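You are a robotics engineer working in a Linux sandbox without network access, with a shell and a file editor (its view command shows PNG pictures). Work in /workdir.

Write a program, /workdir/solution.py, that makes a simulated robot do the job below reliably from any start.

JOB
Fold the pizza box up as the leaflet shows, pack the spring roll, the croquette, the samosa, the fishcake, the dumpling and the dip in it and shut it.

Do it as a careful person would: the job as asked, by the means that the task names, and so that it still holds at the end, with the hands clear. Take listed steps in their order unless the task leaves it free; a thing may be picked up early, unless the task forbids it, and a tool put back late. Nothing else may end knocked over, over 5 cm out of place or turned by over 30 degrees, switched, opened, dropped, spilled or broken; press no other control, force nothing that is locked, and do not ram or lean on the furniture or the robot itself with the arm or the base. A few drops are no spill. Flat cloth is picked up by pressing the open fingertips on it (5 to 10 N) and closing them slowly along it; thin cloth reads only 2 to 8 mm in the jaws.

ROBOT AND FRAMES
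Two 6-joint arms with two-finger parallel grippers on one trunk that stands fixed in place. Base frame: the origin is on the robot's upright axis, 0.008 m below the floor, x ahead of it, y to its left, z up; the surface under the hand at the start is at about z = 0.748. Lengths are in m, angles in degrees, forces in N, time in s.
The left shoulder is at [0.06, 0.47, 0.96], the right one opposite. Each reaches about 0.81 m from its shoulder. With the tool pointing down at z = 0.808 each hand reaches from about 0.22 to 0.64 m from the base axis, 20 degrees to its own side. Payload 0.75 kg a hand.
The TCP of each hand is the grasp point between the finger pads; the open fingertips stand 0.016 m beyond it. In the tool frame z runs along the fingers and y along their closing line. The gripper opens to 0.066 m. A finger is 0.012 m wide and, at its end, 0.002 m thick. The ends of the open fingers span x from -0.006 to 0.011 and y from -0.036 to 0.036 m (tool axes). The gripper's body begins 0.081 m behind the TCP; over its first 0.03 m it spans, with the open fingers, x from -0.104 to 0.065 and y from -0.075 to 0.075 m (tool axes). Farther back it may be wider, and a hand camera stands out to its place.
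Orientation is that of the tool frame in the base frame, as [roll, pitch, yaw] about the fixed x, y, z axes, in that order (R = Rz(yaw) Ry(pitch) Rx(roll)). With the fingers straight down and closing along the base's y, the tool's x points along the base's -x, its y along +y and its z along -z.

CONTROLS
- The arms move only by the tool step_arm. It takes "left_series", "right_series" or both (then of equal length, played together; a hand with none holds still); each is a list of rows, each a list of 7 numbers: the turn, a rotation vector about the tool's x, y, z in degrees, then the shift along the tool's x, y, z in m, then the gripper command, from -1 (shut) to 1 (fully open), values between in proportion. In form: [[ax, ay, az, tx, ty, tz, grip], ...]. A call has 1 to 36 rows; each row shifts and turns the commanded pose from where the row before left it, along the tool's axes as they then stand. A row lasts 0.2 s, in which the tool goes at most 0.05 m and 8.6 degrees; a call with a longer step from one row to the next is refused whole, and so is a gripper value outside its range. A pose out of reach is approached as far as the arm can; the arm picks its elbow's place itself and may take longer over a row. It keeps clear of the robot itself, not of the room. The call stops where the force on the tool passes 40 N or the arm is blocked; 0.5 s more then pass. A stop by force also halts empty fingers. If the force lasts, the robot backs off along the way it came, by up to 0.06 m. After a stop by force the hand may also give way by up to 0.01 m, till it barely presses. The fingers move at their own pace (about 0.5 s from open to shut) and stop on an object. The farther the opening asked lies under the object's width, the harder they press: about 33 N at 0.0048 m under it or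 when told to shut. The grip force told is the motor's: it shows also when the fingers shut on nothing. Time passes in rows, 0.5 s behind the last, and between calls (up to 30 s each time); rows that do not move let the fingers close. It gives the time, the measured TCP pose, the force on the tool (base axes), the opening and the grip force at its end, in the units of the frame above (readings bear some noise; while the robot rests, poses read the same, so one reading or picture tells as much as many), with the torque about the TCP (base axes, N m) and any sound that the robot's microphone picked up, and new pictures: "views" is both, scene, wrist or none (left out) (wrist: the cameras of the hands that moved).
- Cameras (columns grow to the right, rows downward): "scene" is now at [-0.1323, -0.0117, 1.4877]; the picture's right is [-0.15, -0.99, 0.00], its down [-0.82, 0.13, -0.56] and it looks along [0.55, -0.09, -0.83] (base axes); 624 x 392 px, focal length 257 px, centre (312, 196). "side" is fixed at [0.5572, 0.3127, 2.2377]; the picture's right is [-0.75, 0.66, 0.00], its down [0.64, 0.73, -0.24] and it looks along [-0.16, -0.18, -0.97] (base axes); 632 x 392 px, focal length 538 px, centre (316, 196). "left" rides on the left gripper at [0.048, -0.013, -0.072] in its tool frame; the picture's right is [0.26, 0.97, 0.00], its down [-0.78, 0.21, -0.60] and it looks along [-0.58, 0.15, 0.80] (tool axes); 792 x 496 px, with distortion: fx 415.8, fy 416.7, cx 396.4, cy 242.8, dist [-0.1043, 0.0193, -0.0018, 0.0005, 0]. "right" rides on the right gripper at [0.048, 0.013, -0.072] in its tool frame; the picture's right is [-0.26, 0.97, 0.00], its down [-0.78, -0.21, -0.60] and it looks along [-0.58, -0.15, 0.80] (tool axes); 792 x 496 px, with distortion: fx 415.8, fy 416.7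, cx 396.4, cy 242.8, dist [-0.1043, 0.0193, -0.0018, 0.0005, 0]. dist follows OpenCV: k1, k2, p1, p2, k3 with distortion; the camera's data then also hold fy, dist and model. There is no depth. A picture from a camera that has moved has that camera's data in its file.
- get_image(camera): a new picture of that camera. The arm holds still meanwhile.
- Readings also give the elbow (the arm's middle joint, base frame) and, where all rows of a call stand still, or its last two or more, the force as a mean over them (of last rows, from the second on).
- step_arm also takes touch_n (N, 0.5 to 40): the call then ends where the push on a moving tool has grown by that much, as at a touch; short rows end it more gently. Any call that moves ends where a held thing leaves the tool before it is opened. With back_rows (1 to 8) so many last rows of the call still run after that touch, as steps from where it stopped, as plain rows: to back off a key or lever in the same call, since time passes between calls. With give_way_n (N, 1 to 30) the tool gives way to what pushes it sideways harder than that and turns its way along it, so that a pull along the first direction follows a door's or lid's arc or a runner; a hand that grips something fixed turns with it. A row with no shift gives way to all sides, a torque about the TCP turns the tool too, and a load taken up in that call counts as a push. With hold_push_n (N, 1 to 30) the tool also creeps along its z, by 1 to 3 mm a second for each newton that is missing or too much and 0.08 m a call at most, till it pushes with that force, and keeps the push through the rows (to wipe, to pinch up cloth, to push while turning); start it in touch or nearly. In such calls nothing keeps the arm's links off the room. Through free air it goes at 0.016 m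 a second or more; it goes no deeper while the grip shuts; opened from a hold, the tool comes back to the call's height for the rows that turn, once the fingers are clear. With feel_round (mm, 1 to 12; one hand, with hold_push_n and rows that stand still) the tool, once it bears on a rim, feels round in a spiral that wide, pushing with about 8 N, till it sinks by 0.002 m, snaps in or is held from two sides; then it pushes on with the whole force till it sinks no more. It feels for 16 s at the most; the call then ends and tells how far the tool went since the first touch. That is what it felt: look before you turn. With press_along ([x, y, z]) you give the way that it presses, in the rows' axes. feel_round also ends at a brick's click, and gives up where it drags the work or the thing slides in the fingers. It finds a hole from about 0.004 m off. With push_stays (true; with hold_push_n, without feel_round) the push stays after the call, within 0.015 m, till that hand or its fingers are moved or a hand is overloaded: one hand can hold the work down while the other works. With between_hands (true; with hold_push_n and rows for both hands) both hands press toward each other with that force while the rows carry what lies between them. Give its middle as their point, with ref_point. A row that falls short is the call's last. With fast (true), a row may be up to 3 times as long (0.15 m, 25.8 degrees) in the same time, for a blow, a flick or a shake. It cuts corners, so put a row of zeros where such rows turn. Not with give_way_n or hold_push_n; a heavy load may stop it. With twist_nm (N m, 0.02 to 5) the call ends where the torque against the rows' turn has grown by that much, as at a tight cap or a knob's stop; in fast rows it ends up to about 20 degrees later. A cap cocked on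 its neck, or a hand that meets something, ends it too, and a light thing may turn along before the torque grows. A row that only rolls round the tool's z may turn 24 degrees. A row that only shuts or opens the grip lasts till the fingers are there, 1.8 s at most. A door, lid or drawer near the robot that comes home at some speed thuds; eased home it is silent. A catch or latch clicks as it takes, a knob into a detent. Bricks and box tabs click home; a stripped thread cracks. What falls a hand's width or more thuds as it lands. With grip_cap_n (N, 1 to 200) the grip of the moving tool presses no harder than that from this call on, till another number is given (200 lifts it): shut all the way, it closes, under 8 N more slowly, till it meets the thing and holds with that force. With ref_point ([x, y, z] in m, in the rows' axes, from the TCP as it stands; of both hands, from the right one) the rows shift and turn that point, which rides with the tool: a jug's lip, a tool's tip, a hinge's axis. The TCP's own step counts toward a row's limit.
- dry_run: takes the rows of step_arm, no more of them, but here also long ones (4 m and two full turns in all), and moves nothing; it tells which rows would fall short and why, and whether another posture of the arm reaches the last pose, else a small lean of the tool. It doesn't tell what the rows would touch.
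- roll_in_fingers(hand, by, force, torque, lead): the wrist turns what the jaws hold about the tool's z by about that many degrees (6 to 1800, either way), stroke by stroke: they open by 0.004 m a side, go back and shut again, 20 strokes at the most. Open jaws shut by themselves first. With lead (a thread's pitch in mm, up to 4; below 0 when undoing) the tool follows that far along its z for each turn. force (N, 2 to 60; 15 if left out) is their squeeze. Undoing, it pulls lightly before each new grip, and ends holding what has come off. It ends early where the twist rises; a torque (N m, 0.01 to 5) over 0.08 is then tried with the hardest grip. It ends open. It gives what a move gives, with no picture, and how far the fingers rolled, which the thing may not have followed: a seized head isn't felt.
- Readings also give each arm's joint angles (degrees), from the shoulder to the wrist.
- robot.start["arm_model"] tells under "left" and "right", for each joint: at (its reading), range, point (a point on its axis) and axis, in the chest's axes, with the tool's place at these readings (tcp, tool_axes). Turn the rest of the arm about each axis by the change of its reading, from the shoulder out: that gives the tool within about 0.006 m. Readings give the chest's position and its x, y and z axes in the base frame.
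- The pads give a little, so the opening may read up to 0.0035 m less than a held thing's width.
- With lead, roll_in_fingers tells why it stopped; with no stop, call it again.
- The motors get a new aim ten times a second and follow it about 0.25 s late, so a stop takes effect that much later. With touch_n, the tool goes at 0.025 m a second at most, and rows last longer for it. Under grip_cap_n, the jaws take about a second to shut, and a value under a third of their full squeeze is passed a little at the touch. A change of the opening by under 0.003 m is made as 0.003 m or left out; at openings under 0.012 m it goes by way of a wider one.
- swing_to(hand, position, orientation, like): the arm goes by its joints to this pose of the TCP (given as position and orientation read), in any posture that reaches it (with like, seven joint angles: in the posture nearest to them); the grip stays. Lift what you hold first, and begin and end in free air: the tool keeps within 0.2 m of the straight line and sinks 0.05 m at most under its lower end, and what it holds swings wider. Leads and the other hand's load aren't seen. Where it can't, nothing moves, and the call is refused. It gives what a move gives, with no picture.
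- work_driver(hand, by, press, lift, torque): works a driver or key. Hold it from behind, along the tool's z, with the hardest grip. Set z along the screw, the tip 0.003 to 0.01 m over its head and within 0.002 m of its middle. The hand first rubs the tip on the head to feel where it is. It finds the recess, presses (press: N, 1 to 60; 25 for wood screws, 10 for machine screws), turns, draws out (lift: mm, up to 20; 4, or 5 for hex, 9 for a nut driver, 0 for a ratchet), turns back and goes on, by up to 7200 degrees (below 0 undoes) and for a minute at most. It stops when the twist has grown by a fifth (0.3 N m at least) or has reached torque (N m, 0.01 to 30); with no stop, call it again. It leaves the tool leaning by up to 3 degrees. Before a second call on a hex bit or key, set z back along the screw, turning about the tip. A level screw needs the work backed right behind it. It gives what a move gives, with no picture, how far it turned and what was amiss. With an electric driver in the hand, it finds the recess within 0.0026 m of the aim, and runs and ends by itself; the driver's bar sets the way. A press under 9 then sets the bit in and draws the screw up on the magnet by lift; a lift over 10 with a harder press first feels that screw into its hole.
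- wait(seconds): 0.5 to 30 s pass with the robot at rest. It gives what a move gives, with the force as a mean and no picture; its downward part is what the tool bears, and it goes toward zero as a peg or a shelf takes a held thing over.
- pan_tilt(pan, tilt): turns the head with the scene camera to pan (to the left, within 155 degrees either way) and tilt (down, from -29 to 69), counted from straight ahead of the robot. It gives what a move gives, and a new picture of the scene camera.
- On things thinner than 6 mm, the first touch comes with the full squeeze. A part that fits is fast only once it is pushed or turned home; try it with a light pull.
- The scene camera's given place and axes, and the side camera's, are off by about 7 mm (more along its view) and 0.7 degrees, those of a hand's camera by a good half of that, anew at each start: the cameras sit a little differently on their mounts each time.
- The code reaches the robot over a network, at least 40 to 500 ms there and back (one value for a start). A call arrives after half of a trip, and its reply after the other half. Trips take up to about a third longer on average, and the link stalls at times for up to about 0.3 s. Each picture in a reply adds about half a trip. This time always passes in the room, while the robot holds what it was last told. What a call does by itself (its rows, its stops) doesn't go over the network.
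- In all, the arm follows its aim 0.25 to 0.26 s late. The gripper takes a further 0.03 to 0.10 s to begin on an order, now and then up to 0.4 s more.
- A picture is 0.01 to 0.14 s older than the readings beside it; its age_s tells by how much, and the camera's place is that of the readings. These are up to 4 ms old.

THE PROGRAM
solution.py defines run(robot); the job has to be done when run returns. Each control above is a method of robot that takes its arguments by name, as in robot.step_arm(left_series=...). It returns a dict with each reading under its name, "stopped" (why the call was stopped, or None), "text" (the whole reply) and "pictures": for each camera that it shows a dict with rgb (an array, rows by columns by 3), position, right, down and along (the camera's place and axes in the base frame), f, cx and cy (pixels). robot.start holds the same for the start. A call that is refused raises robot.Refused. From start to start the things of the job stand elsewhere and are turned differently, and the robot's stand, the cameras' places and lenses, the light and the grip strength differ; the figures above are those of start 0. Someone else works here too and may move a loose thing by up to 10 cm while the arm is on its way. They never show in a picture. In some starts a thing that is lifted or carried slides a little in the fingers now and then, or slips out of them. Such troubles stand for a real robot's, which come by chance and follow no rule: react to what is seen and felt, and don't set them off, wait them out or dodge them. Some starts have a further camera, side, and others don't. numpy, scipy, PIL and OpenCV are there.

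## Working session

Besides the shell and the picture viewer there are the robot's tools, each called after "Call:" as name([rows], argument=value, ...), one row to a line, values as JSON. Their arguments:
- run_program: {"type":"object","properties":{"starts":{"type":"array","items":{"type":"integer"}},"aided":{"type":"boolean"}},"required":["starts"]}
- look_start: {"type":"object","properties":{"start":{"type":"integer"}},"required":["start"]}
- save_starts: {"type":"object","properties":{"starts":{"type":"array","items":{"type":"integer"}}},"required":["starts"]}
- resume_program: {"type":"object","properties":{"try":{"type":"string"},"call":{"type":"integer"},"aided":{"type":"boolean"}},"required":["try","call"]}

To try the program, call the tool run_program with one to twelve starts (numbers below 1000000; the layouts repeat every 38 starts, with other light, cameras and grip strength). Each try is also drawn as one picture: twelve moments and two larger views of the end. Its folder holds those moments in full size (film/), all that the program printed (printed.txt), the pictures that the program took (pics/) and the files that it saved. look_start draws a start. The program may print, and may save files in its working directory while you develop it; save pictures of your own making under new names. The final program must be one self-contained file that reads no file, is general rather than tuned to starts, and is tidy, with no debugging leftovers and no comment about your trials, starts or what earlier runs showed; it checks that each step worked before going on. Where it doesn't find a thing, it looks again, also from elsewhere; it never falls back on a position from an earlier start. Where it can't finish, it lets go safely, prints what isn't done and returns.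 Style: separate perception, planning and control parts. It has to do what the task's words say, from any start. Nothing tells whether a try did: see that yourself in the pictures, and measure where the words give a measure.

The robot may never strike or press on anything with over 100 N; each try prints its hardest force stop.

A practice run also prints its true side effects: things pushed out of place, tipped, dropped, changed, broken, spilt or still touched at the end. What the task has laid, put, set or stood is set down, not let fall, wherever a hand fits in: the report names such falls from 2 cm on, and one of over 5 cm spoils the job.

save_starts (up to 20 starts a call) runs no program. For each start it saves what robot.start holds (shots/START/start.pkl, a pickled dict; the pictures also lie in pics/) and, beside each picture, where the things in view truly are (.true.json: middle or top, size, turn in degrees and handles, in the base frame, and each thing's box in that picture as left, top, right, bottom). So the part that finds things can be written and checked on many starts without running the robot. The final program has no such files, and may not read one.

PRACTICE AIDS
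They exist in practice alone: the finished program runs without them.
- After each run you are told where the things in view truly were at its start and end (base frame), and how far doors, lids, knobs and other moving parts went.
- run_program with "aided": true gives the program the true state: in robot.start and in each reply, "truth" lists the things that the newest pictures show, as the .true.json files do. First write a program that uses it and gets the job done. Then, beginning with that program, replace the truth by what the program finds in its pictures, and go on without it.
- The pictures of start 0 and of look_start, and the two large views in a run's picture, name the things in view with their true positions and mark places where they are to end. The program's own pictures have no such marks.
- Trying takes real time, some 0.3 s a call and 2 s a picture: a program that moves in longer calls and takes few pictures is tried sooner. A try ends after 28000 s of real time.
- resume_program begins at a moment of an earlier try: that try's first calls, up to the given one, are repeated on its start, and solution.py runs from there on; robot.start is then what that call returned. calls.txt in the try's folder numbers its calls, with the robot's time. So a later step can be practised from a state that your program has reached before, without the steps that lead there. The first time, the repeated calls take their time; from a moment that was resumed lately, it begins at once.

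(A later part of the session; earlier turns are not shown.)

Call:
run_program(starts=[481,482,483,484,485,486,487,488,489,490,509,547])

```text
start 481: the program ran to its end; ended at 1889 s after 975 calls; force stops 0; side effects: none; picture: runs/110_start481/film.png
truly, at the start (base frame, m): pizza box middle [0.348, 0.246, 0.732], turned -7.0 degrees; spring roll middle [0.387, -0.097, 0.753], turned -180.0 degrees; pizza box inside top [0.348, 0.248, 0.734], turned -7.0 degrees; croquette middle [0.342, -0.163, 0.754], turned 171.0 degrees; samosa middle [0.427, -0.183, 0.751], turned -174.0 degrees; fishcake middle [0.331, -0.242, 0.75], turned 176.0 degrees; dumpling middle [0.415, -0.263, 0.754], turned 168.0 degrees; dip middle [0.37, -0.33, 0.756], turned -169.0 degrees; pizza box wall top middle [0.327, 0.086, 0.732], turned to -0.0 degrees (shut 90.0, open 0.0); pizza box front wall middle [0.331, 0.115, 0.732], turned to -0.0 degrees (shut 90.0, open 0.0); pizza box inner wall middle [0.324, 0.058, 0.732], turned to 0.0 degrees (shut 90.0, open 0.0); pizza box right front ear middle [0.457, 0.098, 0.732], turned to -0.0 degrees (shut 90.0, open 0.0); pizza box left front ear middle [0.205, 0.131, 0.732], turned to -0.0 degrees (shut 90.0, open 0.0); chopping board middle [0.378, -0.215, 0.736], turned 176.0 degrees; pizza box right side middle [0.474, 0.23, 0.732], turned to 0.0 degrees (shut 90.0, open 0.0); pizza box left side middle [0.221, 0.262, 0.732], turned to 0.0 degrees (shut 90.0, open 0.0)
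truly, at the end (base frame, m): pizza box middle [0.35, 0.106, 0.732], turned -16.0 degrees; spring roll middle [0.31, 0.157, 0.746], turned 68.0 degrees; pizza box inside top [0.35, 0.107, 0.734], turned -16.0 degrees; croquette middle [0.404, 0.108, 0.747], turned -106.0 degrees; samosa middle [0.379, 0.167, 0.744], turned -78.0 degrees; fishcake middle [0.348, 0.099, 0.743], turned 160.0 degrees; dumpling middle [0.371, 0.043, 0.747], turned -180.0 degrees; dip middle [0.3, 0.071, 0.749], turned -156.0 degrees; pizza box left back ear middle [0.308, 0.226, 0.758], turned to 89.6 degrees (shut 90.0, open 0.0); pizza box back wall middle [0.379, 0.209, 0.758], turned to 89.3 degrees (shut 90.0, open 0.0); chopping board middle [0.378, -0.215, 0.736], turned 176.0 degrees; pizza box right back ear middle [0.448, 0.184, 0.758], turned to 91.1 degrees (shut 90.0, open 0.0); pizza box left lid wing middle [0.258, 0.135, 0.76], turned to 93.3 degrees (shut 90.0, open 0.0); pizza box left side middle [0.252, 0.134, 0.758], turned to 89.8 degrees (shut 90.0, open 0.0); pizza box lid middle [0.351, 0.111, 0.78], turned to 92.6 degrees (shut 90.0, open 0.0)
truly, parts that move: pizza box wall top turns from 90 (shut) to 0 (open) degrees: -0 at the start, -0.1 to 97.8 on the way, 89.5 at the end; pizza box front wall turns from 90 (shut) to 0 (open) degrees: -0 at the start, -1.6 to 91.2 on the way, 89.4 at the end; pizza box inner wall turns from 90 (shut) to 0 (open) degrees: 0 at the start, 0 to 108.1 on the way, 89.7 at the end; pizza box right front ear turns from 90 (shut) to 0 (open) degrees: -0 at the start, -12 to 152.6 on the way, 89.6 at the end; pizza box left front ear turns from 90 (shut) to 0 (open) degrees: -0 at the start, -5.9 to 157.4 on the way, 89.6 at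 the end; pizza box right side turns from 90 (shut) to 0 (open) degrees: 0 at the start, 0 to 140.9 on the way, 89.5 at the end; pizza box left side turns from 90 (shut) to 0 (open) degrees: 0 at the start, 0 to 138.4 on the way, 89.8 at the end; pizza box back wall turns from 90 (shut) to 0 (open) degrees: -0 at the start, -0.3 to 90.6 on the way, 89.3 at the end
The box is folded, packed and shut.

start 482: the program ran to its end; ended at 1729 s after 887 calls; force stops 0; side effects: none; picture: runs/110_start482/film.png
truly, at the start (base frame, m): pizza box middle [0.399, 0.163, 0.745], turned -16.0 degrees; spring roll middle [0.489, -0.131, 0.766], turned -173.0 degrees; pizza box inside top [0.4, 0.164, 0.747], turned -16.0 degrees; croquette middle [0.453, -0.201, 0.767], turned 178.0 degrees; samosa middle [0.539, -0.212, 0.764], turned -167.0 degrees; fishcake middle [0.452, -0.282, 0.763], turned -177.0 degrees; dumpling middle [0.537, -0.292, 0.767], turned 175.0 degrees; dip middle [0.501, -0.364, 0.769], turned -162.0 degrees; pizza box front wall middle [0.362, 0.036, 0.745], turned to -0.0 degrees (shut 90.0, open 0.0); pizza box wall top middle [0.354, 0.008, 0.745], turned to -0.0 degrees (shut 90.0, open 0.0); pizza box inner wall middle [0.346, -0.019, 0.745], turned to 0.0 degrees (shut 90.0, open 0.0); pizza box left front ear middle [0.24, 0.071, 0.745], turned to -0.0 degrees (shut 90.0, open 0.0); chopping board middle [0.495, -0.249, 0.749], turned -177.0 degrees; pizza box left side middle [0.277, 0.198, 0.745], turned to 0.0 degrees (shut 90.0, open 0.0); pizza box right front ear middle [0.484, 0.0, 0.745], turned to -0.0 degrees (shut 90.0, open 0.0); pizza box right side middle [0.521, 0.127, 0.745], turned to 0.0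 degrees (shut 90.0, open 0.0)
truly, at the end (base frame, m): pizza box middle [0.356, 0.063, 0.745], turned 0.0 degrees; spring roll middle [0.306, 0.1, 0.759], turned -89.0 degrees; croquette middle [0.406, 0.084, 0.76], turned 89.0 degrees; samosa middle [0.357, 0.117, 0.757], turned -149.0 degrees; fishcake middle [0.351, 0.059, 0.756], turned -178.0 degrees; dumpling middle [0.393, 0.016, 0.76], turned 173.0 degrees; dip middle [0.318, 0.015, 0.762], turned -162.0 degrees; pizza box left back ear middle [0.283, 0.166, 0.771], turned to 89.5 degrees (shut 90.0, open 0.0); pizza box back wall middle [0.355, 0.171, 0.771], turned to 87.6 degrees (shut 90.0, open 0.0); chopping board middle [0.495, -0.249, 0.749], turned -177.0 degrees; pizza box right back ear middle [0.429, 0.167, 0.771], turned to 89.4 degrees (shut 90.0, open 0.0); pizza box lid middle [0.356, 0.07, 0.795], turned to 92.9 degrees (shut 90.0, open 0.0)
truly, parts that move: pizza box front wall turns from 90 (shut) to 0 (open) degrees: -0 at the start, -0.4 to 91.3 on the way, 89.4 at the end; pizza box wall top turns from 90 (shut) to 0 (open) degrees: -0 at the start, -0.1 to 98.4 on the way, 89.4 at the end; pizza box inner wall turns from 90 (shut) to 0 (open) degrees: 0 at the start, 0 to 108.7 on the way, 89.8 at the end; pizza box left front ear turns from 90 (shut) to 0 (open) degrees: -0 at the start, -5.2 to 156.6 on the way, 89.6 at the end; pizza box left side turns from 90 (shut) to 0 (open) degrees: 0 at the start, 0 to 138 on the way, 90.3 at the end; pizza box right front ear turns from 90 (shut) to 0 (open) degrees: -0 at the start, -10.4 to 158.6 on the way, 89.6 at the end; pizza box right side turns from 90 (shut) to 0 (open) degrees: 0 at the start, -0.1 to 140.9 on the way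, 89.6 at the end; pizza box back wall turns from 90 (shut) to 0 (open) degrees: -0 at the start, -1.1 to 90.6 on the way, 87.6 at the end
The box is folded, packed and shut.

start 483: the program ran to its end; ended at 2757 s after 1265 calls; force stops 2, the hardest at 40 N; side effects: none; picture: runs/110_start483/film.png
truly, at the start (base frame, m): pizza box middle [0.288, 0.146, 0.732], turned 20.0 degrees; spring roll middle [0.538, -0.299, 0.752], turned 39.0 degrees; pizza box inside top [0.287, 0.148, 0.733], turned 20.0 degrees; croquette middle [0.532, -0.22, 0.753], turned 30.0 degrees; samosa middle [0.453, -0.257, 0.751], turned 45.0 degrees; fishcake middle [0.49, -0.152, 0.749], turned 35.0 degrees; dumpling middle [0.412, -0.188, 0.753], turned 27.0 degrees; dip middle [0.405, -0.108, 0.756], turned 50.0 degrees; pizza box front wall middle [0.334, 0.023, 0.732], turned to -0.0 degrees (shut 90.0, open 0.0); chopping board middle [0.47, -0.202, 0.735], turned 35.0 degrees; pizza box wall top middle [0.344, -0.005, 0.732], turned to -0.0 degrees (shut 90.0, open 0.0); pizza box left front ear middle [0.215, -0.022, 0.732], turned to 0.0 degrees (shut 90.0, open 0.0); pizza box left side middle [0.169, 0.102, 0.732], turned to 0.0 degrees (shut 90.0, open 0.0); pizza box inner wall middle [0.354, -0.031, 0.732], turned to 0.0 degrees (shut 90.0, open 0.0); pizza box right front ear middle [0.453, 0.067, 0.732], turned to -0.0 degrees (shut 90.0, open 0.0); pizza box right side middle [0.407, 0.191, 0.732], turned to 0.0 degrees (shut 90.0, open 0.0)
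truly, at the end (base frame, m): pizza box middle [0.357, 0.126, 0.732], turned -8.0 degrees; spring roll middle [0.311, 0.168, 0.745], turned 83.0 degrees; pizza box inside top [0.357, 0.127, 0.733], turned -8.0 degrees; croquette middle [0.41, 0.139, 0.746], turned 82.0 degrees; samosa middle [0.358, 0.177, 0.744], turned 113.0 degrees; fishcake middle [0.358, 0.12, 0.742], turned 27.0 degrees; dumpling middle [0.389, 0.072, 0.746], turned 18.0 degrees; dip middle [0.312, 0.081, 0.749], turned 44.0 degrees; pizza box left back ear middle [0.299, 0.238, 0.758], turned to 89.7 degrees (shut 90.0, open 0.0); pizza box back wall middle [0.372, 0.232, 0.757], turned to 87.6 degrees (shut 90.0, open 0.0); pizza box right back ear middle [0.444, 0.217, 0.758], turned to 90.6 degrees (shut 90.0, open 0.0); pizza box lid middle [0.358, 0.133, 0.784], turned to 91.8 degrees (shut 90.0, open 0.0); pizza box left lid wing middle [0.262, 0.143, 0.764], turned to 92.4 degrees (shut 90.0, open 0.0); pizza box left side middle [0.256, 0.14, 0.757], turned to 89.5 degrees (shut 90.0, open 0.0); chopping board middle [0.47, -0.202, 0.735], turned 35.0 degrees
truly, parts that move: pizza box front wall turns from 90 (shut) to 0 (open) degrees: -0 at the start, -1.6 to 91.3 on the way, 89.4 at the end; pizza box wall top turns from 90 (shut) to 0 (open) degrees: -0 at the start, -0.5 to 98.8 on the way, 88.6 at the end; pizza box left front ear turns from 90 (shut) to 0 (open) degrees: 0 at the start, -4 to 158.1 on the way, 89.6 at the end; pizza box left side turns from 90 (shut) to 0 (open) degrees: 0 at the start, 0 to 137.2 on the way, 89.5 at the end; pizza box inner wall turns from 90 (shut) to 0 (open) degrees: 0 at the start, -0.3 to 106.2 on the way, 90.6 at the end; pizza box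 right front ear turns from 90 (shut) to 0 (open) degrees: -0 at the start, -7.7 to 157.2 on the way, 89.6 at the end; pizza box right side turns from 90 (shut) to 0 (open) degrees: 0 at the start, -0.1 to 139.6 on the way, 89.5 at the end; pizza box back wall turns from 90 (shut) to 0 (open) degrees: -0 at the start, -0.6 to 90.6 on the way, 87.6 at the end
Trying to fold the sides up: the left arm was stopped in row 2 (left hand): the force on the tool passed its limit at 40 N (the readings are from after the stop); the commanded pose is now the measured one
Trying to fold the sides up: the left arm was stopped in row 6 (left hand): the force on the tool passed its limit at 40 N (the readings are from after the stop); the commanded pose is now the measured one
The box is folded, packed and shut.

start 484: the program ran to its end; ended at 1825 s after 879 calls; force stops 0; side effects: none; picture: runs/110_start484/film.png
truly, at the start (base frame, m): pizza box middle [0.429, 0.052, 0.739], turned -6.0 degrees; spring roll middle [0.372, -0.303, 0.76], turned -76.0 degrees; pizza box inside top [0.429, 0.054, 0.741], turned -6.0 degrees; croquette middle [0.446, -0.33, 0.76], turned -85.0 degrees; samosa middle [0.445, -0.243, 0.758], turned -70.0 degrees; fishcake middle [0.526, -0.321, 0.757], turned -80.0 degrees; dumpling middle [0.525, -0.235, 0.761], turned -88.0 degrees; dip middle [0.601, -0.262, 0.763], turned -65.0 degrees; pizza box left side middle [0.302, 0.066, 0.739], turned to 0.0 degrees (shut 90.0, open 0.0); pizza box left front ear middle [0.288, -0.066, 0.739], turned to -0.0 degrees (shut 90.0, open 0.0); pizza box front wall middle [0.414, -0.08, 0.739], turned to -0.0 degrees (shut 90.0, open 0.0); pizza box wall top middle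 [0.411, -0.108, 0.739], turned to -0.0 degrees (shut 90.0, open 0.0); pizza box inner wall middle [0.408, -0.136, 0.739], turned to 0.0 degrees (shut 90.0, open 0.0); chopping board middle [0.488, -0.282, 0.743], turned -80.0 degrees; pizza box left back ear middle [0.317, 0.197, 0.739], turned to 0.0 degrees (shut 90.0, open 0.0); pizza box back wall middle [0.443, 0.183, 0.739], turned to -0.0 degrees (shut 90.0, open 0.0)
truly, at the end (base frame, m): pizza box middle [0.402, 0.04, 0.739], turned 8.0 degrees; spring roll middle [0.343, 0.067, 0.753], turned -82.0 degrees; croquette middle [0.453, 0.064, 0.753], turned -84.0 degrees; samosa middle [0.394, 0.105, 0.751], turned -21.0 degrees; fishcake middle [0.399, 0.034, 0.75], turned -72.0 degrees; dumpling middle [0.448, -0.004, 0.754], turned -110.0 degrees; dip middle [0.369, -0.009, 0.756], turned -57.0 degrees; chopping board middle [0.488, -0.282, 0.743], turned -80.0 degrees; pizza box left back ear middle [0.315, 0.132, 0.765], turned to 89.9 degrees (shut 90.0, open 0.0); pizza box back wall middle [0.386, 0.146, 0.765], turned to 88.7 degrees (shut 90.0, open 0.0); pizza box right back ear middle [0.46, 0.152, 0.765], turned to 90.8 degrees (shut 90.0, open 0.0)
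truly, parts that move: pizza box left side turns from 90 (shut) to 0 (open) degrees: 0 at the start, 0 to 138.6 on the way, 89.5 at the end; pizza box left front ear turns from 90 (shut) to 0 (open) degrees: -0 at the start, -6.2 to 158.4 on the way, 89.6 at the end; pizza box front wall turns from 90 (shut) to 0 (open) degrees: -0 at the start, -0.5 to 91.3 on the way, 89.4 at the end; pizza box wall top turns from 90 (shut) to 0 (open) degrees: -0 at the start, -0 to 98.2 on the way, 89.6 at the end; pizza box inner wall turns from 90 (shut) to 0 (open) degrees: 0 at the start, 0 to 110.4 on the way, 89.6 at the end; pizza box left back ear turns from 90 (shut) to 0 (open) degrees: 0 at the start, -6.7 to 158.1 on the way, 89.9 at the end; pizza box back wall turns from 90 (shut) to 0 (open) degrees: -0 at the start, -2.4 to 90.6 on the way, 88.7 at the end; pizza box right side turns from 90 (shut) to 0 (open) degrees: 0 at the start, -0.1 to 140.9 on the way, 89.5 at the end
The box is folded, packed and shut.

start 485: the program ran to its end; ended at 2318 s after 997 calls; force stops 0; side effects: none; picture: runs/110_start485/film.png
truly, at the start (base frame, m): pizza box middle [0.435, 0.151, 0.747], turned -13.0 degrees; spring roll middle [0.685, -0.272, 0.767], turned 102.0 degrees; pizza box inside top [0.436, 0.152, 0.748], turned -13.0 degrees; croquette middle [0.612, -0.242, 0.768], turned 93.0 degrees; samosa middle [0.61, -0.329, 0.766], turned 108.0 degrees; fishcake middle [0.532, -0.249, 0.764], turned 98.0 degrees; dumpling middle [0.53, -0.335, 0.768], turned 90.0 degrees; dip middle [0.455, -0.306, 0.771], turned 113.0 degrees; pizza box left front ear middle [0.281, 0.051, 0.747], turned to -0.0 degrees (shut 90.0, open 0.0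); pizza box wall top middle [0.398, -0.006, 0.747], turned to -0.0 degrees (shut 90.0, open 0.0); pizza box inner wall middle [0.392, -0.034, 0.747], turned to 0.0 degrees (shut 90.0, open 0.0); pizza box front wall middle [0.405, 0.022, 0.747], turned to -0.0 degrees (shut 90.0, open 0.0); chopping board middle [0.568, -0.289, 0.75], turned 98.0 degrees; pizza box left side middle [0.312, 0.18, 0.747], turned to 0.0 degrees (shut 90.0, open 0.0); pizza box right front ear middle [0.528, -0.008, 0.747], turned to -0.0 degrees (shut 90.0, open 0.0); pizza box right side middle [0.559, 0.121, 0.747], turned to 0.0 degrees (shut 90.0, open 0.0)
truly, at the end (base frame, m): pizza box middle [0.385, 0.052, 0.747], turned 1.0 degrees; spring roll middle [0.332, 0.085, 0.76], turned -89.0 degrees; croquette middle [0.438, 0.072, 0.761], turned 88.0 degrees; samosa middle [0.385, 0.098, 0.759], turned 149.0 degrees; fishcake middle [0.389, 0.05, 0.757], turned 98.0 degrees; dumpling middle [0.421, 0.002, 0.761], turned 91.0 degrees; dip middle [0.349, 0.007, 0.764], turned 112.0 degrees; pizza box left back ear middle [0.31, 0.155, 0.773], turned to 89.8 degrees (shut 90.0, open 0.0); pizza box back wall middle [0.383, 0.159, 0.772], turned to 89.3 degrees (shut 90.0, open 0.0); pizza box right back ear middle [0.457, 0.156, 0.773], turned to 90.7 degrees (shut 90.0, open 0.0); chopping board middle [0.568, -0.289, 0.75], turned 98.0 degrees
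truly, parts that move: pizza box left front ear turns from 90 (shut) to 0 (open) degrees: -0 at the start, -4.7 to 158.8 on the way, 89.6 at the end; pizza box wall top turns from 90 (shut) to 0 (open) degrees: -0 at the start, -0 to 98.2 on the way, 89.3 at the end; pizza box inner wall turns from 90 (shut) to 0 (open) degrees: 0 at the start, -0.1 to 108.7 on the way, 89.9 at the end; pizza box front wall turns from 90 (shut) to 0 (open) degrees: -0 at the start, -0 to 91.3 on the way, 89.4 at the end; pizza box left side turns from 90 (shut) to 0 (open) degrees: 0 at the start, 0 to 137.7 on the way, 89.5 at the end; pizza box right front ear turns from 90 (shut) to 0 (open) degrees: -0 at the start, -12.5 to 155.1 on the way, 89.6 at the end; pizza box right side turns from 90 (shut) to 0 (open) degrees: 0 at the start, -0.1 to 141.1 on the way, 89.5 at the end; pizza box left back ear turns from 90 (shut) to 0 (open) degrees: 0 at the start, -4.9 to 158.1 on the way, 89.8 at the end
The box is folded, packed and shut.

start 486: the program ran to its end; ended at 2053 s after 994 calls; force stops 0; side effects: none; picture: runs/110_start486/film.png
truly, at the start (base frame, m): pizza box middle [0.316, 0.162, 0.739], turned 10.0 degrees; spring roll middle [0.434, -0.255, 0.76], turned -64.0 degrees; pizza box inside top [0.316, 0.164, 0.741], turned 10.0 degrees; croquette middle [0.512, -0.267, 0.761], turned -73.0 degrees; samosa middle [0.494, -0.182, 0.758], turned -58.0 degrees; fishcake middle [0.588, -0.242, 0.757], turned -68.0 degrees; dumpling middle [0.571, -0.157, 0.761], turned -76.0 degrees; dip middle [0.651, -0.168, 0.763], turned -53.0 degrees; pizza box front wall middle [0.339, 0.032, 0.739], turned to -0.0 degrees (shut 90.0,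 open 0.0); pizza box wall top middle [0.344, 0.003, 0.739], turned to -0.0 degrees (shut 90.0, open 0.0); pizza box inner wall middle [0.349, -0.024, 0.739], turned to 0.0 degrees (shut 90.0, open 0.0); pizza box right front ear middle [0.464, 0.054, 0.739], turned to -0.0 degrees (shut 90.0, open 0.0); pizza box right side middle [0.441, 0.184, 0.739], turned to 0.0 degrees (shut 90.0, open 0.0); pizza box left front ear middle [0.214, 0.01, 0.739], turned to -0.0 degrees (shut 90.0, open 0.0); pizza box left side middle [0.191, 0.14, 0.739], turned to 0.0 degrees (shut 90.0, open 0.0); chopping board middle [0.544, -0.211, 0.743], turned -68.0 degrees
truly, at the end (base frame, m): pizza box middle [0.355, 0.066, 0.739], turned -1.0 degrees; spring roll middle [0.306, 0.101, 0.753], turned 94.0 degrees; pizza box inside top [0.355, 0.067, 0.741], turned -1.0 degrees; croquette middle [0.408, 0.078, 0.754], turned -96.0 degrees; samosa middle [0.356, 0.126, 0.751], turned -29.0 degrees; dip middle [0.316, 0.018, 0.756], turned 8.0 degrees; pizza box left back ear middle [0.284, 0.171, 0.765], turned to 89.5 degrees (shut 90.0, open 0.0); pizza box back wall middle [0.357, 0.173, 0.765], turned to 88.0 degrees (shut 90.0, open 0.0)
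truly, parts that move: pizza box front wall turns from 90 (shut) to 0 (open) degrees: -0 at the start, -1 to 91.3 on the way, 89.4 at the end; pizza box wall top turns from 90 (shut) to 0 (open) degrees: -0 at the start, -0 to 98.3 on the way, 89.5 at the end; pizza box inner wall turns from 90 (shut) to 0 (open) degrees: 0 at the start, -0.1 to 108.6 on the way, 89.7 at the end; pizza box right front ear turns from 90 (shut) to 0 (open) degrees: -0 at the start, -10.6 to 156.2 on the way, 89.6 at the end; pizza box right side turns from 90 (shut) to 0 (open) degrees: 0 at the start, -0.1 to 141 on the way, 89.4 at the end; pizza box left front ear turns from 90 (shut) to 0 (open) degrees: -0 at the start, -6.2 to 157.8 on the way, 89.6 at the end; pizza box left side turns from 90 (shut) to 0 (open) degrees: 0 at the start, -0.1 to 138.4 on the way, 89.8 at the end; pizza box back wall turns from 90 (shut) to 0 (open) degrees: -0 at the start, -16.4 to 90.6 on the way, 88 at the end
The box is folded, packed and shut.

start 487: the program ran to its end; ended at 2170 s after 890 calls; force stops 0; side effects: none; picture: runs/110_start487/film.png
truly, at the start (base frame, m): pizza box middle [0.406, 0.104, 0.747], turned -2.0 degrees; spring roll middle [0.353, -0.173, 0.767], turned -171.0 degrees; pizza box inside top [0.406, 0.105, 0.748], turned -2.0 degrees; croquette middle [0.319, -0.244, 0.768], turned -180.0 degrees; samosa middle [0.406, -0.251, 0.766], turned -165.0 degrees; fishcake middle [0.321, -0.324, 0.764], turned -175.0 degrees; dumpling middle [0.407, -0.332, 0.768], turned 177.0 degrees; dip middle [0.373, -0.405, 0.771], turned -160.0 degrees; pizza box left front ear middle [0.275, -0.024, 0.747], turned to -0.0 degrees (shut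 90.0, open 0.0); pizza box front wall middle [0.402, -0.028, 0.747], turned to -0.0 degrees (shut 90.0, open 0.0); pizza box left side middle [0.279, 0.108, 0.747], turned to 0.0 degrees (shut 90.0, open 0.0); pizza box wall top middle [0.401, -0.057, 0.747], turned to -0.0 degrees (shut 90.0, open 0.0); pizza box inner wall middle [0.4, -0.086, 0.747], turned to 0.0 degrees (shut 90.0, open 0.0); chopping board middle [0.363, -0.291, 0.75], turned -175.0 degrees; pizza box right front ear middle [0.529, -0.033, 0.747], turned to -0.0 degrees (shut 90.0, open 0.0); pizza box left back ear middle [0.284, 0.24, 0.747], turned to 0.0 degrees (shut 90.0, open 0.0)
truly, at the end (base frame, m): pizza box middle [0.403, 0.036, 0.747], turned 10.0 degrees; spring roll middle [0.346, 0.065, 0.76], turned 105.0 degrees; pizza box inside top [0.402, 0.037, 0.748], turned 10.0 degrees; samosa middle [0.397, 0.082, 0.759], turned 158.0 degrees; fishcake middle [0.406, 0.03, 0.757], turned 164.0 degrees; dumpling middle [0.45, -0.011, 0.761], turned -174.0 degrees; dip middle [0.376, -0.015, 0.764], turned -153.0 degrees; chopping board middle [0.363, -0.291, 0.75], turned -175.0 degrees; pizza box back wall middle [0.385, 0.142, 0.772], turned to 87.9 degrees (shut 90.0, open 0.0); pizza box left back ear middle [0.314, 0.124, 0.772], turned to 93.6 degrees (shut 90.0, open 0.0); pizza box right back ear middle [0.458, 0.148, 0.772], turned to 93.3 degrees (shut 90.0, open 0.0)
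truly, parts that move: pizza box left front ear turns from 90 (shut) to 0 (open) degrees: -0 at the start, -4.9 to 158.1 on the way, 89.6 at the end; pizza box front wall turns from 90 (shut) to 0 (open) degrees: -0 at the start, -1.9 to 91.3 on the way, 89.4 at the end; pizza box left side turns from 90 (shut) to 0 (open) degrees: 0 at the start, 0 to 137.8 on the way, 90 at the end; pizza box wall top turns from 90 (shut) to 0 (open) degrees: -0 at the start, -0 to 97.9 on the way, 89.6 at the end; pizza box inner wall turns from 90 (shut) to 0 (open) degrees: 0 at the start, 0 to 108.7 on the way, 89.6 at the end; pizza box right front ear turns from 90 (shut) to 0 (open) degrees: -0 at the start, -11.9 to 155 on the way, 89.6 at the end; pizza box left back ear turns from 90 (shut) to 0 (open) degrees: 0 at the start, -5.1 to 159.4 on the way, 93.6 at the end; pizza box back wall turns from 90 (shut) to 0 (open) degrees: -0 at the start, -2.4 to 90.6 on the way, 87.9 at the end
The box is folded, packed and shut.

start 488: the program ran to its end; ended at 2247 s after 942 calls; force stops 0; side effects: none; picture: runs/110_start488/film.png
truly, at the start (base frame, m): pizza box middle [0.393, 0.086, 0.746], turned 20.0 degrees; spring roll middle [0.419, -0.275, 0.766], turned -93.0 degrees; pizza box inside top [0.392, 0.087, 0.747], turned 20.0 degrees; croquette middle [0.482, -0.323, 0.767], turned -102.0 degrees; samosa middle [0.507, -0.24, 0.765], turned -87.0 degrees; fishcake middle [0.561, -0.338, 0.763], turned -97.0 degrees; dumpling middle [0.586, -0.256, 0.767], turned -105.0 degrees; dip middle [0.651, -0.304, 0.77], turned -82.0 degrees; pizza box left side middle [0.273, 0.043, 0.746], turned to 0.0 degrees (shut 90.0, open 0.0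); pizza box left front ear middle [0.318, -0.082, 0.746], turned to -0.0 degrees (shut 90.0, open 0.0); pizza box front wall middle [0.437, -0.039, 0.746], turned to -0.0 degrees (shut 90.0, open 0.0); pizza box left back ear middle [0.229, 0.167, 0.746], turned to 0.0 degrees (shut 90.0, open 0.0); pizza box wall top middle [0.447, -0.066, 0.746], turned to -0.0 degrees (shut 90.0, open 0.0); chopping board middle [0.536, -0.29, 0.749], turned -97.0 degrees; pizza box inner wall middle [0.456, -0.093, 0.746], turned to 0.0 degrees (shut 90.0, open 0.0); pizza box back wall middle [0.349, 0.21, 0.746], turned to -0.0 degrees (shut 90.0, open 0.0)
truly, at the end (base frame, m): pizza box middle [0.35, 0.075, 0.746], turned -2.0 degrees; spring roll middle [0.297, 0.108, 0.759], turned -89.0 degrees; pizza box inside top [0.35, 0.077, 0.747], turned -2.0 degrees; croquette middle [0.402, 0.091, 0.76], turned -95.0 degrees; samosa middle [0.353, 0.137, 0.758], turned -30.0 degrees; fishcake middle [0.343, 0.071, 0.756], turned -99.0 degrees; dumpling middle [0.388, 0.02, 0.76], turned -77.0 degrees; dip middle [0.312, 0.031, 0.763], turned -53.0 degrees; pizza box left back ear middle [0.28, 0.18, 0.771], turned to 91.1 degrees (shut 90.0, open 0.0); pizza box back wall middle [0.353, 0.183, 0.772], turned to 88.0 degrees (shut 90.0, open 0.0); pizza box right back ear middle [0.426, 0.176, 0.772], turned to 91.8 degrees (shut 90.0, open 0.0); chopping board middle [0.537, -0.29, 0.749], turned -97.0 degrees; pizza box lid middle [0.35, 0.082, 0.795], turned to 92.8 degrees (shut 90.0, open 0.0); pizza box left lid wing middle [0.254, 0.081, 0.775], turned to 93.6 degrees (shut 90.0, open 0.0)
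truly, parts that move: pizza box left side turns from 90 (shut) to 0 (open) degrees: 0 at the start, 0 to 139.1 on the way, 90.4 at the end; pizza box left front ear turns from 90 (shut) to 0 (open) degrees: -0 at the start, -7.5 to 158.6 on the way, 89.6 at the end; pizza box front wall turns from 90 (shut) to 0 (open) degrees: -0 at the start, -4.7 to 91.4 on the way, 89.4 at the end; pizza box left back ear turns from 90 (shut) to 0 (open) degrees: 0 at the start, -6.9 to 159 on the way, 91.1 at the end; pizza box wall top turns from 90 (shut) to 0 (open) degrees: -0 at the start, -0 to 97.6 on the way, 89.4 at the end; pizza box inner wall turns from 90 (shut) to 0 (open) degrees: 0 at the start, 0 to 109 on the way, 89.8 at the end; pizza box back wall turns from 90 (shut) to 0 (open) degrees: -0 at the start, -2.5 to 90.6 on the way, 88 at the end; pizza box right side turns from 90 (shut) to 0 (open) degrees: 0 at the start, -0.1 to 139.5 on the way, 89.5 at the end
The box is folded, packed and shut.

start 489: the program ran to its end; ended at 1669 s after 886 calls; force stops 0; side effects: none; picture: runs/110_start489/film.png
truly, at the start (base frame, m): pizza box middle [0.385, 0.206, 0.737], turned 3.0 degrees; spring roll middle [0.383, -0.373, 0.758], turned -5.0 degrees; pizza box inside top [0.385, 0.208, 0.739], turned 3.0 degrees; croquette middle [0.433, -0.312, 0.759], turned -14.0 degrees; samosa middle [0.351, -0.284, 0.756], turned 1.0 degrees; fishcake middle [0.45, -0.233, 0.755], turned -9.0 degrees; dumpling middle [0.369, -0.205, 0.759], turned -17.0 degrees; dip middle [0.419, -0.142, 0.761], turned 6.0 degrees; chopping board middle [0.401, -0.256, 0.741], turned -9.0 degrees; pizza box front wall middle [0.391, 0.074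, 0.737], turned to -0.0 degrees (shut 90.0, open 0.0); pizza box wall top middle [0.392, 0.045, 0.737], turned to -0.0 degrees (shut 90.0, open 0.0); pizza box inner wall middle [0.394, 0.017, 0.737], turned to 0.0 degrees (shut 90.0, open 0.0); pizza box left front ear middle [0.264, 0.068, 0.737], turned to -0.0 degrees (shut 90.0, open 0.0); pizza box left side middle [0.258, 0.2, 0.737], turned to 0.0 degrees (shut 90.0, open 0.0); pizza box right front ear middle [0.518, 0.08, 0.737], turned to -0.0 degrees (shut 90.0, open 0.0); pizza box right side middle [0.512, 0.212, 0.737], turned to 0.0 degrees (shut 90.0, open 0.0)
truly, at the end (base frame, m): pizza box middle [0.329, 0.084, 0.737], turned -9.0 degrees; spring roll middle [0.281, 0.124, 0.751], turned -96.0 degrees; croquette middle [0.384, 0.09, 0.752], turned -101.0 degrees; samosa middle [0.352, 0.14, 0.749], turned -67.0 degrees; fishcake middle [0.328, 0.082, 0.748], turned -18.0 degrees; dumpling middle [0.364, 0.031, 0.752], turned -25.0 degrees; dip middle [0.289, 0.044, 0.754], turned -4.0 degrees; chopping board middle [0.401, -0.256, 0.741], turned -9.0 degrees; pizza box left back ear middle [0.273, 0.197, 0.763], turned to 89.5 degrees (shut 90.0, open 0.0); pizza box back wall middle [0.346, 0.19, 0.763], turned to 88.4 degrees (shut 90.0, open 0.0); pizza box right back ear middle [0.417, 0.174, 0.763], turned to 89.6 degrees (shut 90.0, open 0.0); pizza box lid middle [0.33, 0.09, 0.786], turned to 92.8 degrees (shut 90.0, open 0.0); pizza box left lid wing middle [0.235, 0.102, 0.766], turned to 92.8 degrees (shut 90.0, open 0.0); pizza box left side middle [0.229, 0.099, 0.763], turned to 89.4 degrees (shut 90.0, open 0.0)
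truly, parts that move: pizza box front wall turns from 90 (shut) to 0 (open) degrees: -0 at the start, -2.6 to 91.4 on the way, 89.4 at the end; pizza box wall top turns from 90 (shut) to 0 (open) degrees: -0 at the start, -0.1 to 96.9 on the way, 91 at the end; pizza box inner wall turns from 90 (shut) to 0 (open) degrees: 0 at the start, 0 to 108.9 on the way, 88.2 at the end; pizza box left front ear turns from 90 (shut) to 0 (open) degrees: -0 at the start, -4.1 to 158.8 on the way, 89.6 at the end; pizza box left side turns from 90 (shut) to 0 (open) degrees: 0 at the start, -0.1 to 137.4 on the way, 89.4 at the end; pizza box right front ear turns from 90 (shut) to 0 (open) degrees: -0 at the start, -11 to 157.9 on the way, 89.6 at the end; pizza box right side turns from 90 (shut) to 0 (open) degrees: 0 at the start, -0.1 to 141.2 on the way, 89.4 at the end; pizza box back wall turns from 90 (shut) to 0 (open) degrees: -0 at the start, -0.9 to 90.6 on the way, 88.4 at the end
The box is folded, packed and shut.

start 490: the program ran to its end; ended at 1958 s after 1029 calls; force stops 1, the hardest at 40 N; side effects: none; picture: runs/110_start490/film.png
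truly, at the start (base frame, m): pizza box middle [0.336, 0.052, 0.739], turned 14.0 degrees; spring roll middle [0.534, -0.224, 0.759], turned 112.0 degrees; pizza box inside top [0.336, 0.053, 0.74], turned 14.0 degrees; croquette middle [0.457, -0.206, 0.76], turned 103.0 degrees; samosa middle [0.469, -0.292, 0.758], turned 118.0 degrees; fishcake middle [0.379, -0.226, 0.756], turned 108.0 degrees; dumpling middle [0.39, -0.311, 0.76], turned 100.0 degrees; dip middle [0.311, -0.294, 0.763], turned 123.0 degrees; pizza box left side middle [0.213, 0.021, 0.739], turned to 0.0 degrees (shut 90.0, open 0.0); pizza box front wall middle [0.368, -0.077, 0.739], turned to -0.0 degrees (shut 90.0, open 0.0); pizza box left front ear middle [0.245, -0.107, 0.739], turned to -0.0 degrees (shut 90.0, open 0.0); pizza box wall top middle [0.375, -0.105, 0.739], turned to -0.0 degrees (shut 90.0, open 0.0); pizza box inner wall middle [0.382, -0.132, 0.739], turned to 0.0 degrees (shut 90.0, open 0.0); pizza box back wall middle [0.305, 0.18, 0.739], turned to -0.0 degrees (shut 90.0, open 0.0); pizza box left back ear middle [0.181, 0.149, 0.739], turned to 0.0 degrees (shut 90.0, open 0.0); pizza box right side middle [0.46, 0.082, 0.739], turned to 0.0 degrees (shut 90.0, open 0.0)
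truly, at the end (base frame, m): pizza box middle [0.34, 0.084, 0.739], turned 0.0 degrees; spring roll middle [0.287, 0.116, 0.752], turned -85.0 degrees; pizza box inside top [0.34, 0.085, 0.74], turned 0.0 degrees; croquette middle [0.392, 0.102, 0.753], turned 88.0 degrees; samosa middle [0.347, 0.14, 0.751], turned 34.0 degrees; fishcake middle [0.338, 0.079, 0.749], turned 107.0 degrees; dumpling middle [0.381, 0.04, 0.753], turned 104.0 degrees; dip middle [0.299, 0.032, 0.756], turned 123.0 degrees; chopping board middle [0.421, -0.259, 0.742], turned 108.0 degrees; pizza box left back ear middle [0.267, 0.187, 0.765], turned to 89.5 degrees (shut 90.0, open 0.0); pizza box back wall middle [0.34, 0.191, 0.764], turned to 88.1 degrees (shut 90.0, open 0.0); pizza box lid middle [0.34, 0.09, 0.79], turned to 92.0 degrees (shut 90.0, open 0.0)
truly, parts that move: pizza box left side turns from 90 (shut) to 0 (open) degrees: 0 at the start, -0.1 to 138.7 on the way, 89.3 at the end; pizza box front wall turns from 90 (shut) to 0 (open) degrees: -0 at the start, -1.3 to 91.3 on the way, 89.4 at the end; pizza box left front ear turns from 90 (shut) to 0 (open) degrees: -0 at the start, -6.3 to 158.3 on the way, 89.6 at the end; pizza box wall top turns from 90 (shut) to 0 (open) degrees: -0 at the start, -0 to 97.2 on the way, 90 at the end; pizza box inner wall turns from 90 (shut) to 0 (open) degrees: 0 at the start, -0.1 to 109.3 on the way, 89.2 at the end; pizza box back wall turns from 90 (shut) to 0 (open) degrees: -0 at the start, -2.2 to 90.6 on the way, 88.1 at the end; pizza box left back ear turns from 90 (shut) to 0 (open) degrees: 0 at the start, -6.9 to 159 on the way, 89.5 at the end; pizza box right side turns from 90 (shut) to 0 (open) degrees: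 0 at the start, -0.1 to 139.2 on the way, 89.3 at the end
Trying to fold the sides up: the left arm was stopped in row 3 (left hand): the force on the tool passed its limit at 40 N (the readings are from after the stop); the commanded pose is now the measured one
The box is folded, packed and shut.

start 509: the program ran to its end; ended at 2403 s after 1073 calls; force stops 1, the hardest at 40 N; side effects: none; picture: runs/110_start509/film.png
truly, at the start (base frame, m): pizza box middle [0.626, 0.273, 0.744], turned -25.0 degrees; spring roll middle [0.344, -0.023, 0.765], turned -136.0 degrees; pizza box inside top [0.627, 0.275, 0.746], turned -25.0 degrees; croquette middle [0.357, -0.101, 0.766], turned -145.0 degrees; samosa middle [0.432, -0.057, 0.763], turned -130.0 degrees; fishcake middle [0.404, -0.166, 0.762], turned -140.0 degrees; dumpling middle [0.479, -0.123, 0.766], turned -148.0 degrees; dip middle [0.493, -0.202, 0.768], turned -125.0 degrees; pizza box left front ear middle [0.455, 0.206, 0.744], turned to -0.0 degrees (shut 90.0, open 0.0); pizza box inner wall middle [0.547, 0.101, 0.744], turned to 0.0 degrees (shut 90.0, open 0.0); pizza box wall top middle [0.558, 0.127, 0.744], turned to -0.0 degrees (shut 90.0, open 0.0); pizza box front wall middle [0.571, 0.153, 0.744], turned to -0.0 degrees (shut 90.0, open 0.0); chopping board middle [0.42, -0.114, 0.748], turned -140.0 degrees; pizza box left side middle [0.51, 0.327, 0.744], turned to 0.0 degrees (shut 90.0, open 0.0)
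truly, at the end (base frame, m): pizza box middle [0.488, 0.158, 0.744], turned -18.0 degrees; spring roll middle [0.449, 0.209, 0.758], turned -107.0 degrees; pizza box inside top [0.488, 0.16, 0.746], turned -18.0 degrees; croquette middle [0.544, 0.159, 0.759], turned -108.0 degrees; samosa middle [0.515, 0.212, 0.756], turned -76.0 degrees; fishcake middle [0.488, 0.153, 0.755], turned -157.0 degrees; dumpling middle [0.507, 0.097, 0.759], turned -136.0 degrees; dip middle [0.439, 0.123, 0.761], turned -112.0 degrees; pizza box left back ear middle [0.451, 0.279, 0.77], turned to 89.5 degrees (shut 90.0, open 0.0); pizza box left lid wing middle [0.398, 0.193, 0.772], turned to 93.5 degrees (shut 90.0, open 0.0); pizza box left side middle [0.392, 0.19, 0.77], turned to 89.7 degrees (shut 90.0, open 0.0); pizza box back wall middle [0.522, 0.26, 0.77], turned to 87.7 degrees (shut 90.0, open 0.0); pizza box lid middle [0.49, 0.165, 0.792], turned to 94.2 degrees (shut 90.0, open 0.0)
truly, parts that move: pizza box left front ear turns from 90 (shut) to 0 (open) degrees: -0 at the start, -6.2 to 158.1 on the way, 89.6 at the end; pizza box inner wall turns from 90 (shut) to 0 (open) degrees: 0 at the start, 0 to 106.5 on the way, 89.7 at the end; pizza box wall top turns from 90 (shut) to 0 (open) degrees: -0 at the start, -0.1 to 98 on the way, 89.5 at the end; pizza box front wall turns from 90 (shut) to 0 (open) degrees: -0 at the start, -0.9 to 91.3 on the way, 89.4 at the end; pizza box left side turns from 90 (shut) to 0 (open) degrees: 0 at the start, 0 to 138.4 on the way, 89.7 at the end; pizza box left back ear turns from 90 (shut) to 0 (open) degrees: 0 at the start, -6.1 to 159.1 on the way, 89.5 at the end; pizza box left lid wing turns from 90 (shut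) to 0 (open) degrees: 0 at the start, 0 to 163.8 on the way, 93.5 at the end; pizza box lid turns from 90 (shut) to 0 (open) degrees: -0 at the start, -2.8 to 94.2 on the way, 94.2 at the end
Trying to fold the sides up: the left arm was stopped in row 4 (left hand): the force on the tool passed its limit at 40 N (the readings are from after the stop); the commanded pose is now the measured one
The box is folded, packed and shut.

start 547: the program ran to its end; ended at 2650 s after 1197 calls; force stops 1, the hardest at 40 N; side effects: none; picture: runs/110_start547/film.png
truly, at the start (base frame, m): pizza box middle [0.626, 0.273, 0.746], turned -25.0 degrees; spring roll middle [0.344, -0.023, 0.767], turned -136.0 degrees; pizza box inside top [0.627, 0.275, 0.748], turned -25.0 degrees; croquette middle [0.357, -0.101, 0.767], turned -145.0 degrees; samosa middle [0.432, -0.057, 0.765], turned -130.0 degrees; fishcake middle [0.404, -0.166, 0.764], turned -140.0 degrees; dumpling middle [0.479, -0.123, 0.768], turned -148.0 degrees; dip middle [0.493, -0.202, 0.77], turned -125.0 degrees; chopping board middle [0.42, -0.114, 0.75], turned -140.0 degrees; pizza box left front ear middle [0.455, 0.206, 0.746], turned to -0.0 degrees (shut 90.0, open 0.0); pizza box left side middle [0.51, 0.327, 0.746], turned to 0.0 degrees (shut 90.0, open 0.0); pizza box wall top middle [0.558, 0.127, 0.746], turned to -0.0 degrees (shut 90.0, open 0.0); pizza box inner wall middle [0.547, 0.101, 0.746], turned to 0.0 degrees (shut 90.0, open 0.0); pizza box front wall middle [0.571, 0.153, 0.746], turned to -0.0 degrees (shut 90.0, open 0.0); pizza box left back ear middle [0.566, 0.446, 0.746], turned to 0.0 degrees (shut 90.0, open 0.0); pizza box right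 front ear middle [0.686, 0.1, 0.746], turned to -0.0 degrees (shut 90.0, open 0.0)
truly, at the end (base frame, m): pizza box middle [0.498, 0.158, 0.746], turned -17.0 degrees; spring roll middle [0.46, 0.211, 0.76], turned -106.0 degrees; pizza box inside top [0.499, 0.16, 0.748], turned -17.0 degrees; croquette middle [0.553, 0.157, 0.76], turned -108.0 degrees; samosa middle [0.522, 0.216, 0.758], turned -74.0 degrees; fishcake middle [0.498, 0.154, 0.757], turned -126.0 degrees; dumpling middle [0.523, 0.1, 0.761], turned -134.0 degrees; dip middle [0.447, 0.123, 0.763], turned -112.0 degrees; pizza box left back ear middle [0.459, 0.279, 0.772], turned to 89.5 degrees (shut 90.0, open 0.0); pizza box left lid wing middle [0.408, 0.19, 0.774], turned to 93.3 degrees (shut 90.0, open 0.0); pizza box left side middle [0.401, 0.188, 0.772], turned to 89.9 degrees (shut 90.0, open 0.0); pizza box back wall middle [0.53, 0.261, 0.772], turned to 87.7 degrees (shut 90.0, open 0.0); pizza box lid middle [0.5, 0.165, 0.794], turned to 94.2 degrees (shut 90.0, open 0.0)
truly, parts that move: pizza box left front ear turns from 90 (shut) to 0 (open) degrees: -0 at the start, -6.1 to 157.4 on the way, 89.6 at the end; pizza box left side turns from 90 (shut) to 0 (open) degrees: 0 at the start, 0 to 138.4 on the way, 89.9 at the end; pizza box wall top turns from 90 (shut) to 0 (open) degrees: -0 at the start, -0.1 to 97.9 on the way, 89.8 at the end; pizza box inner wall turns from 90 (shut) to 0 (open) degrees: 0 at the start, 0 to 108.6 on the way, 89.4 at the end; pizza box front wall turns from 90 (shut) to 0 (open) degrees: -0 at the start, -2.2 to 91.3 on the way, 89.4 at the end; pizza box left back ear turns from 90 (shut) to 0 (open) degrees: 0 at the start, -6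 to 158.8 on the way, 89.5 at the end; pizza box right front ear turns from 90 (shut) to 0 (open) degrees: -0 at the start, -7.2 to 159.5 on the way, 89.6 at the end; pizza box left lid wing turns from 90 (shut) to 0 (open) degrees: 0 at the start, 0 to 162.2 on the way, 93.3 at the end
Trying to fold the sides up: the left arm was stopped in row 5 (left hand): the force on the tool passed its limit at 40 N (the readings are from after the stop); the commanded pose is now the measured one
The box is folded, packed and shut.
```

```bash
cd /workdir; rm -f /tmp/m.png /tmp/n.png; python - <<'E'
import cv2,glob,numpy as np,os,json
num=lambda f:int(os.path.basename(f).split('_')[0])
def tile(f,lab,size):
    im=cv2.resize(cv2.imread(f),size,interpolation=cv2.INTER_AREA); im=np.clip(im*(215/np.percentile(im,98)),0,255).astype(np.uint8); cv2.putText(im,lab,(3,16),0,0.55,(0,255,255),1,16); return im
def grid(ims,c): return np.vstack([np.hstack(ims[i:i+c]) for i in range(0,len(ims),c)])
cv2.imwrite('/tmp/m.png',grid([tile(max(glob.glob(d+'/pics/*_left.png'),key=num),d[-3:],(420,263)) for d in sorted(glob.glob('runs/110_*'))],4))
ims=[]
for s in 486,487:
    fs=sorted(glob.glob(f'runs/110_start{s}/pics/*_right.png'),key=num)[-8:]
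    ims+=[tile(f,f'{s} {num(f)}',(420,263)) for f in fs]
cv2.imwrite('/tmp/n.png',grid(ims,4))
E
```

```text
(no output)
```

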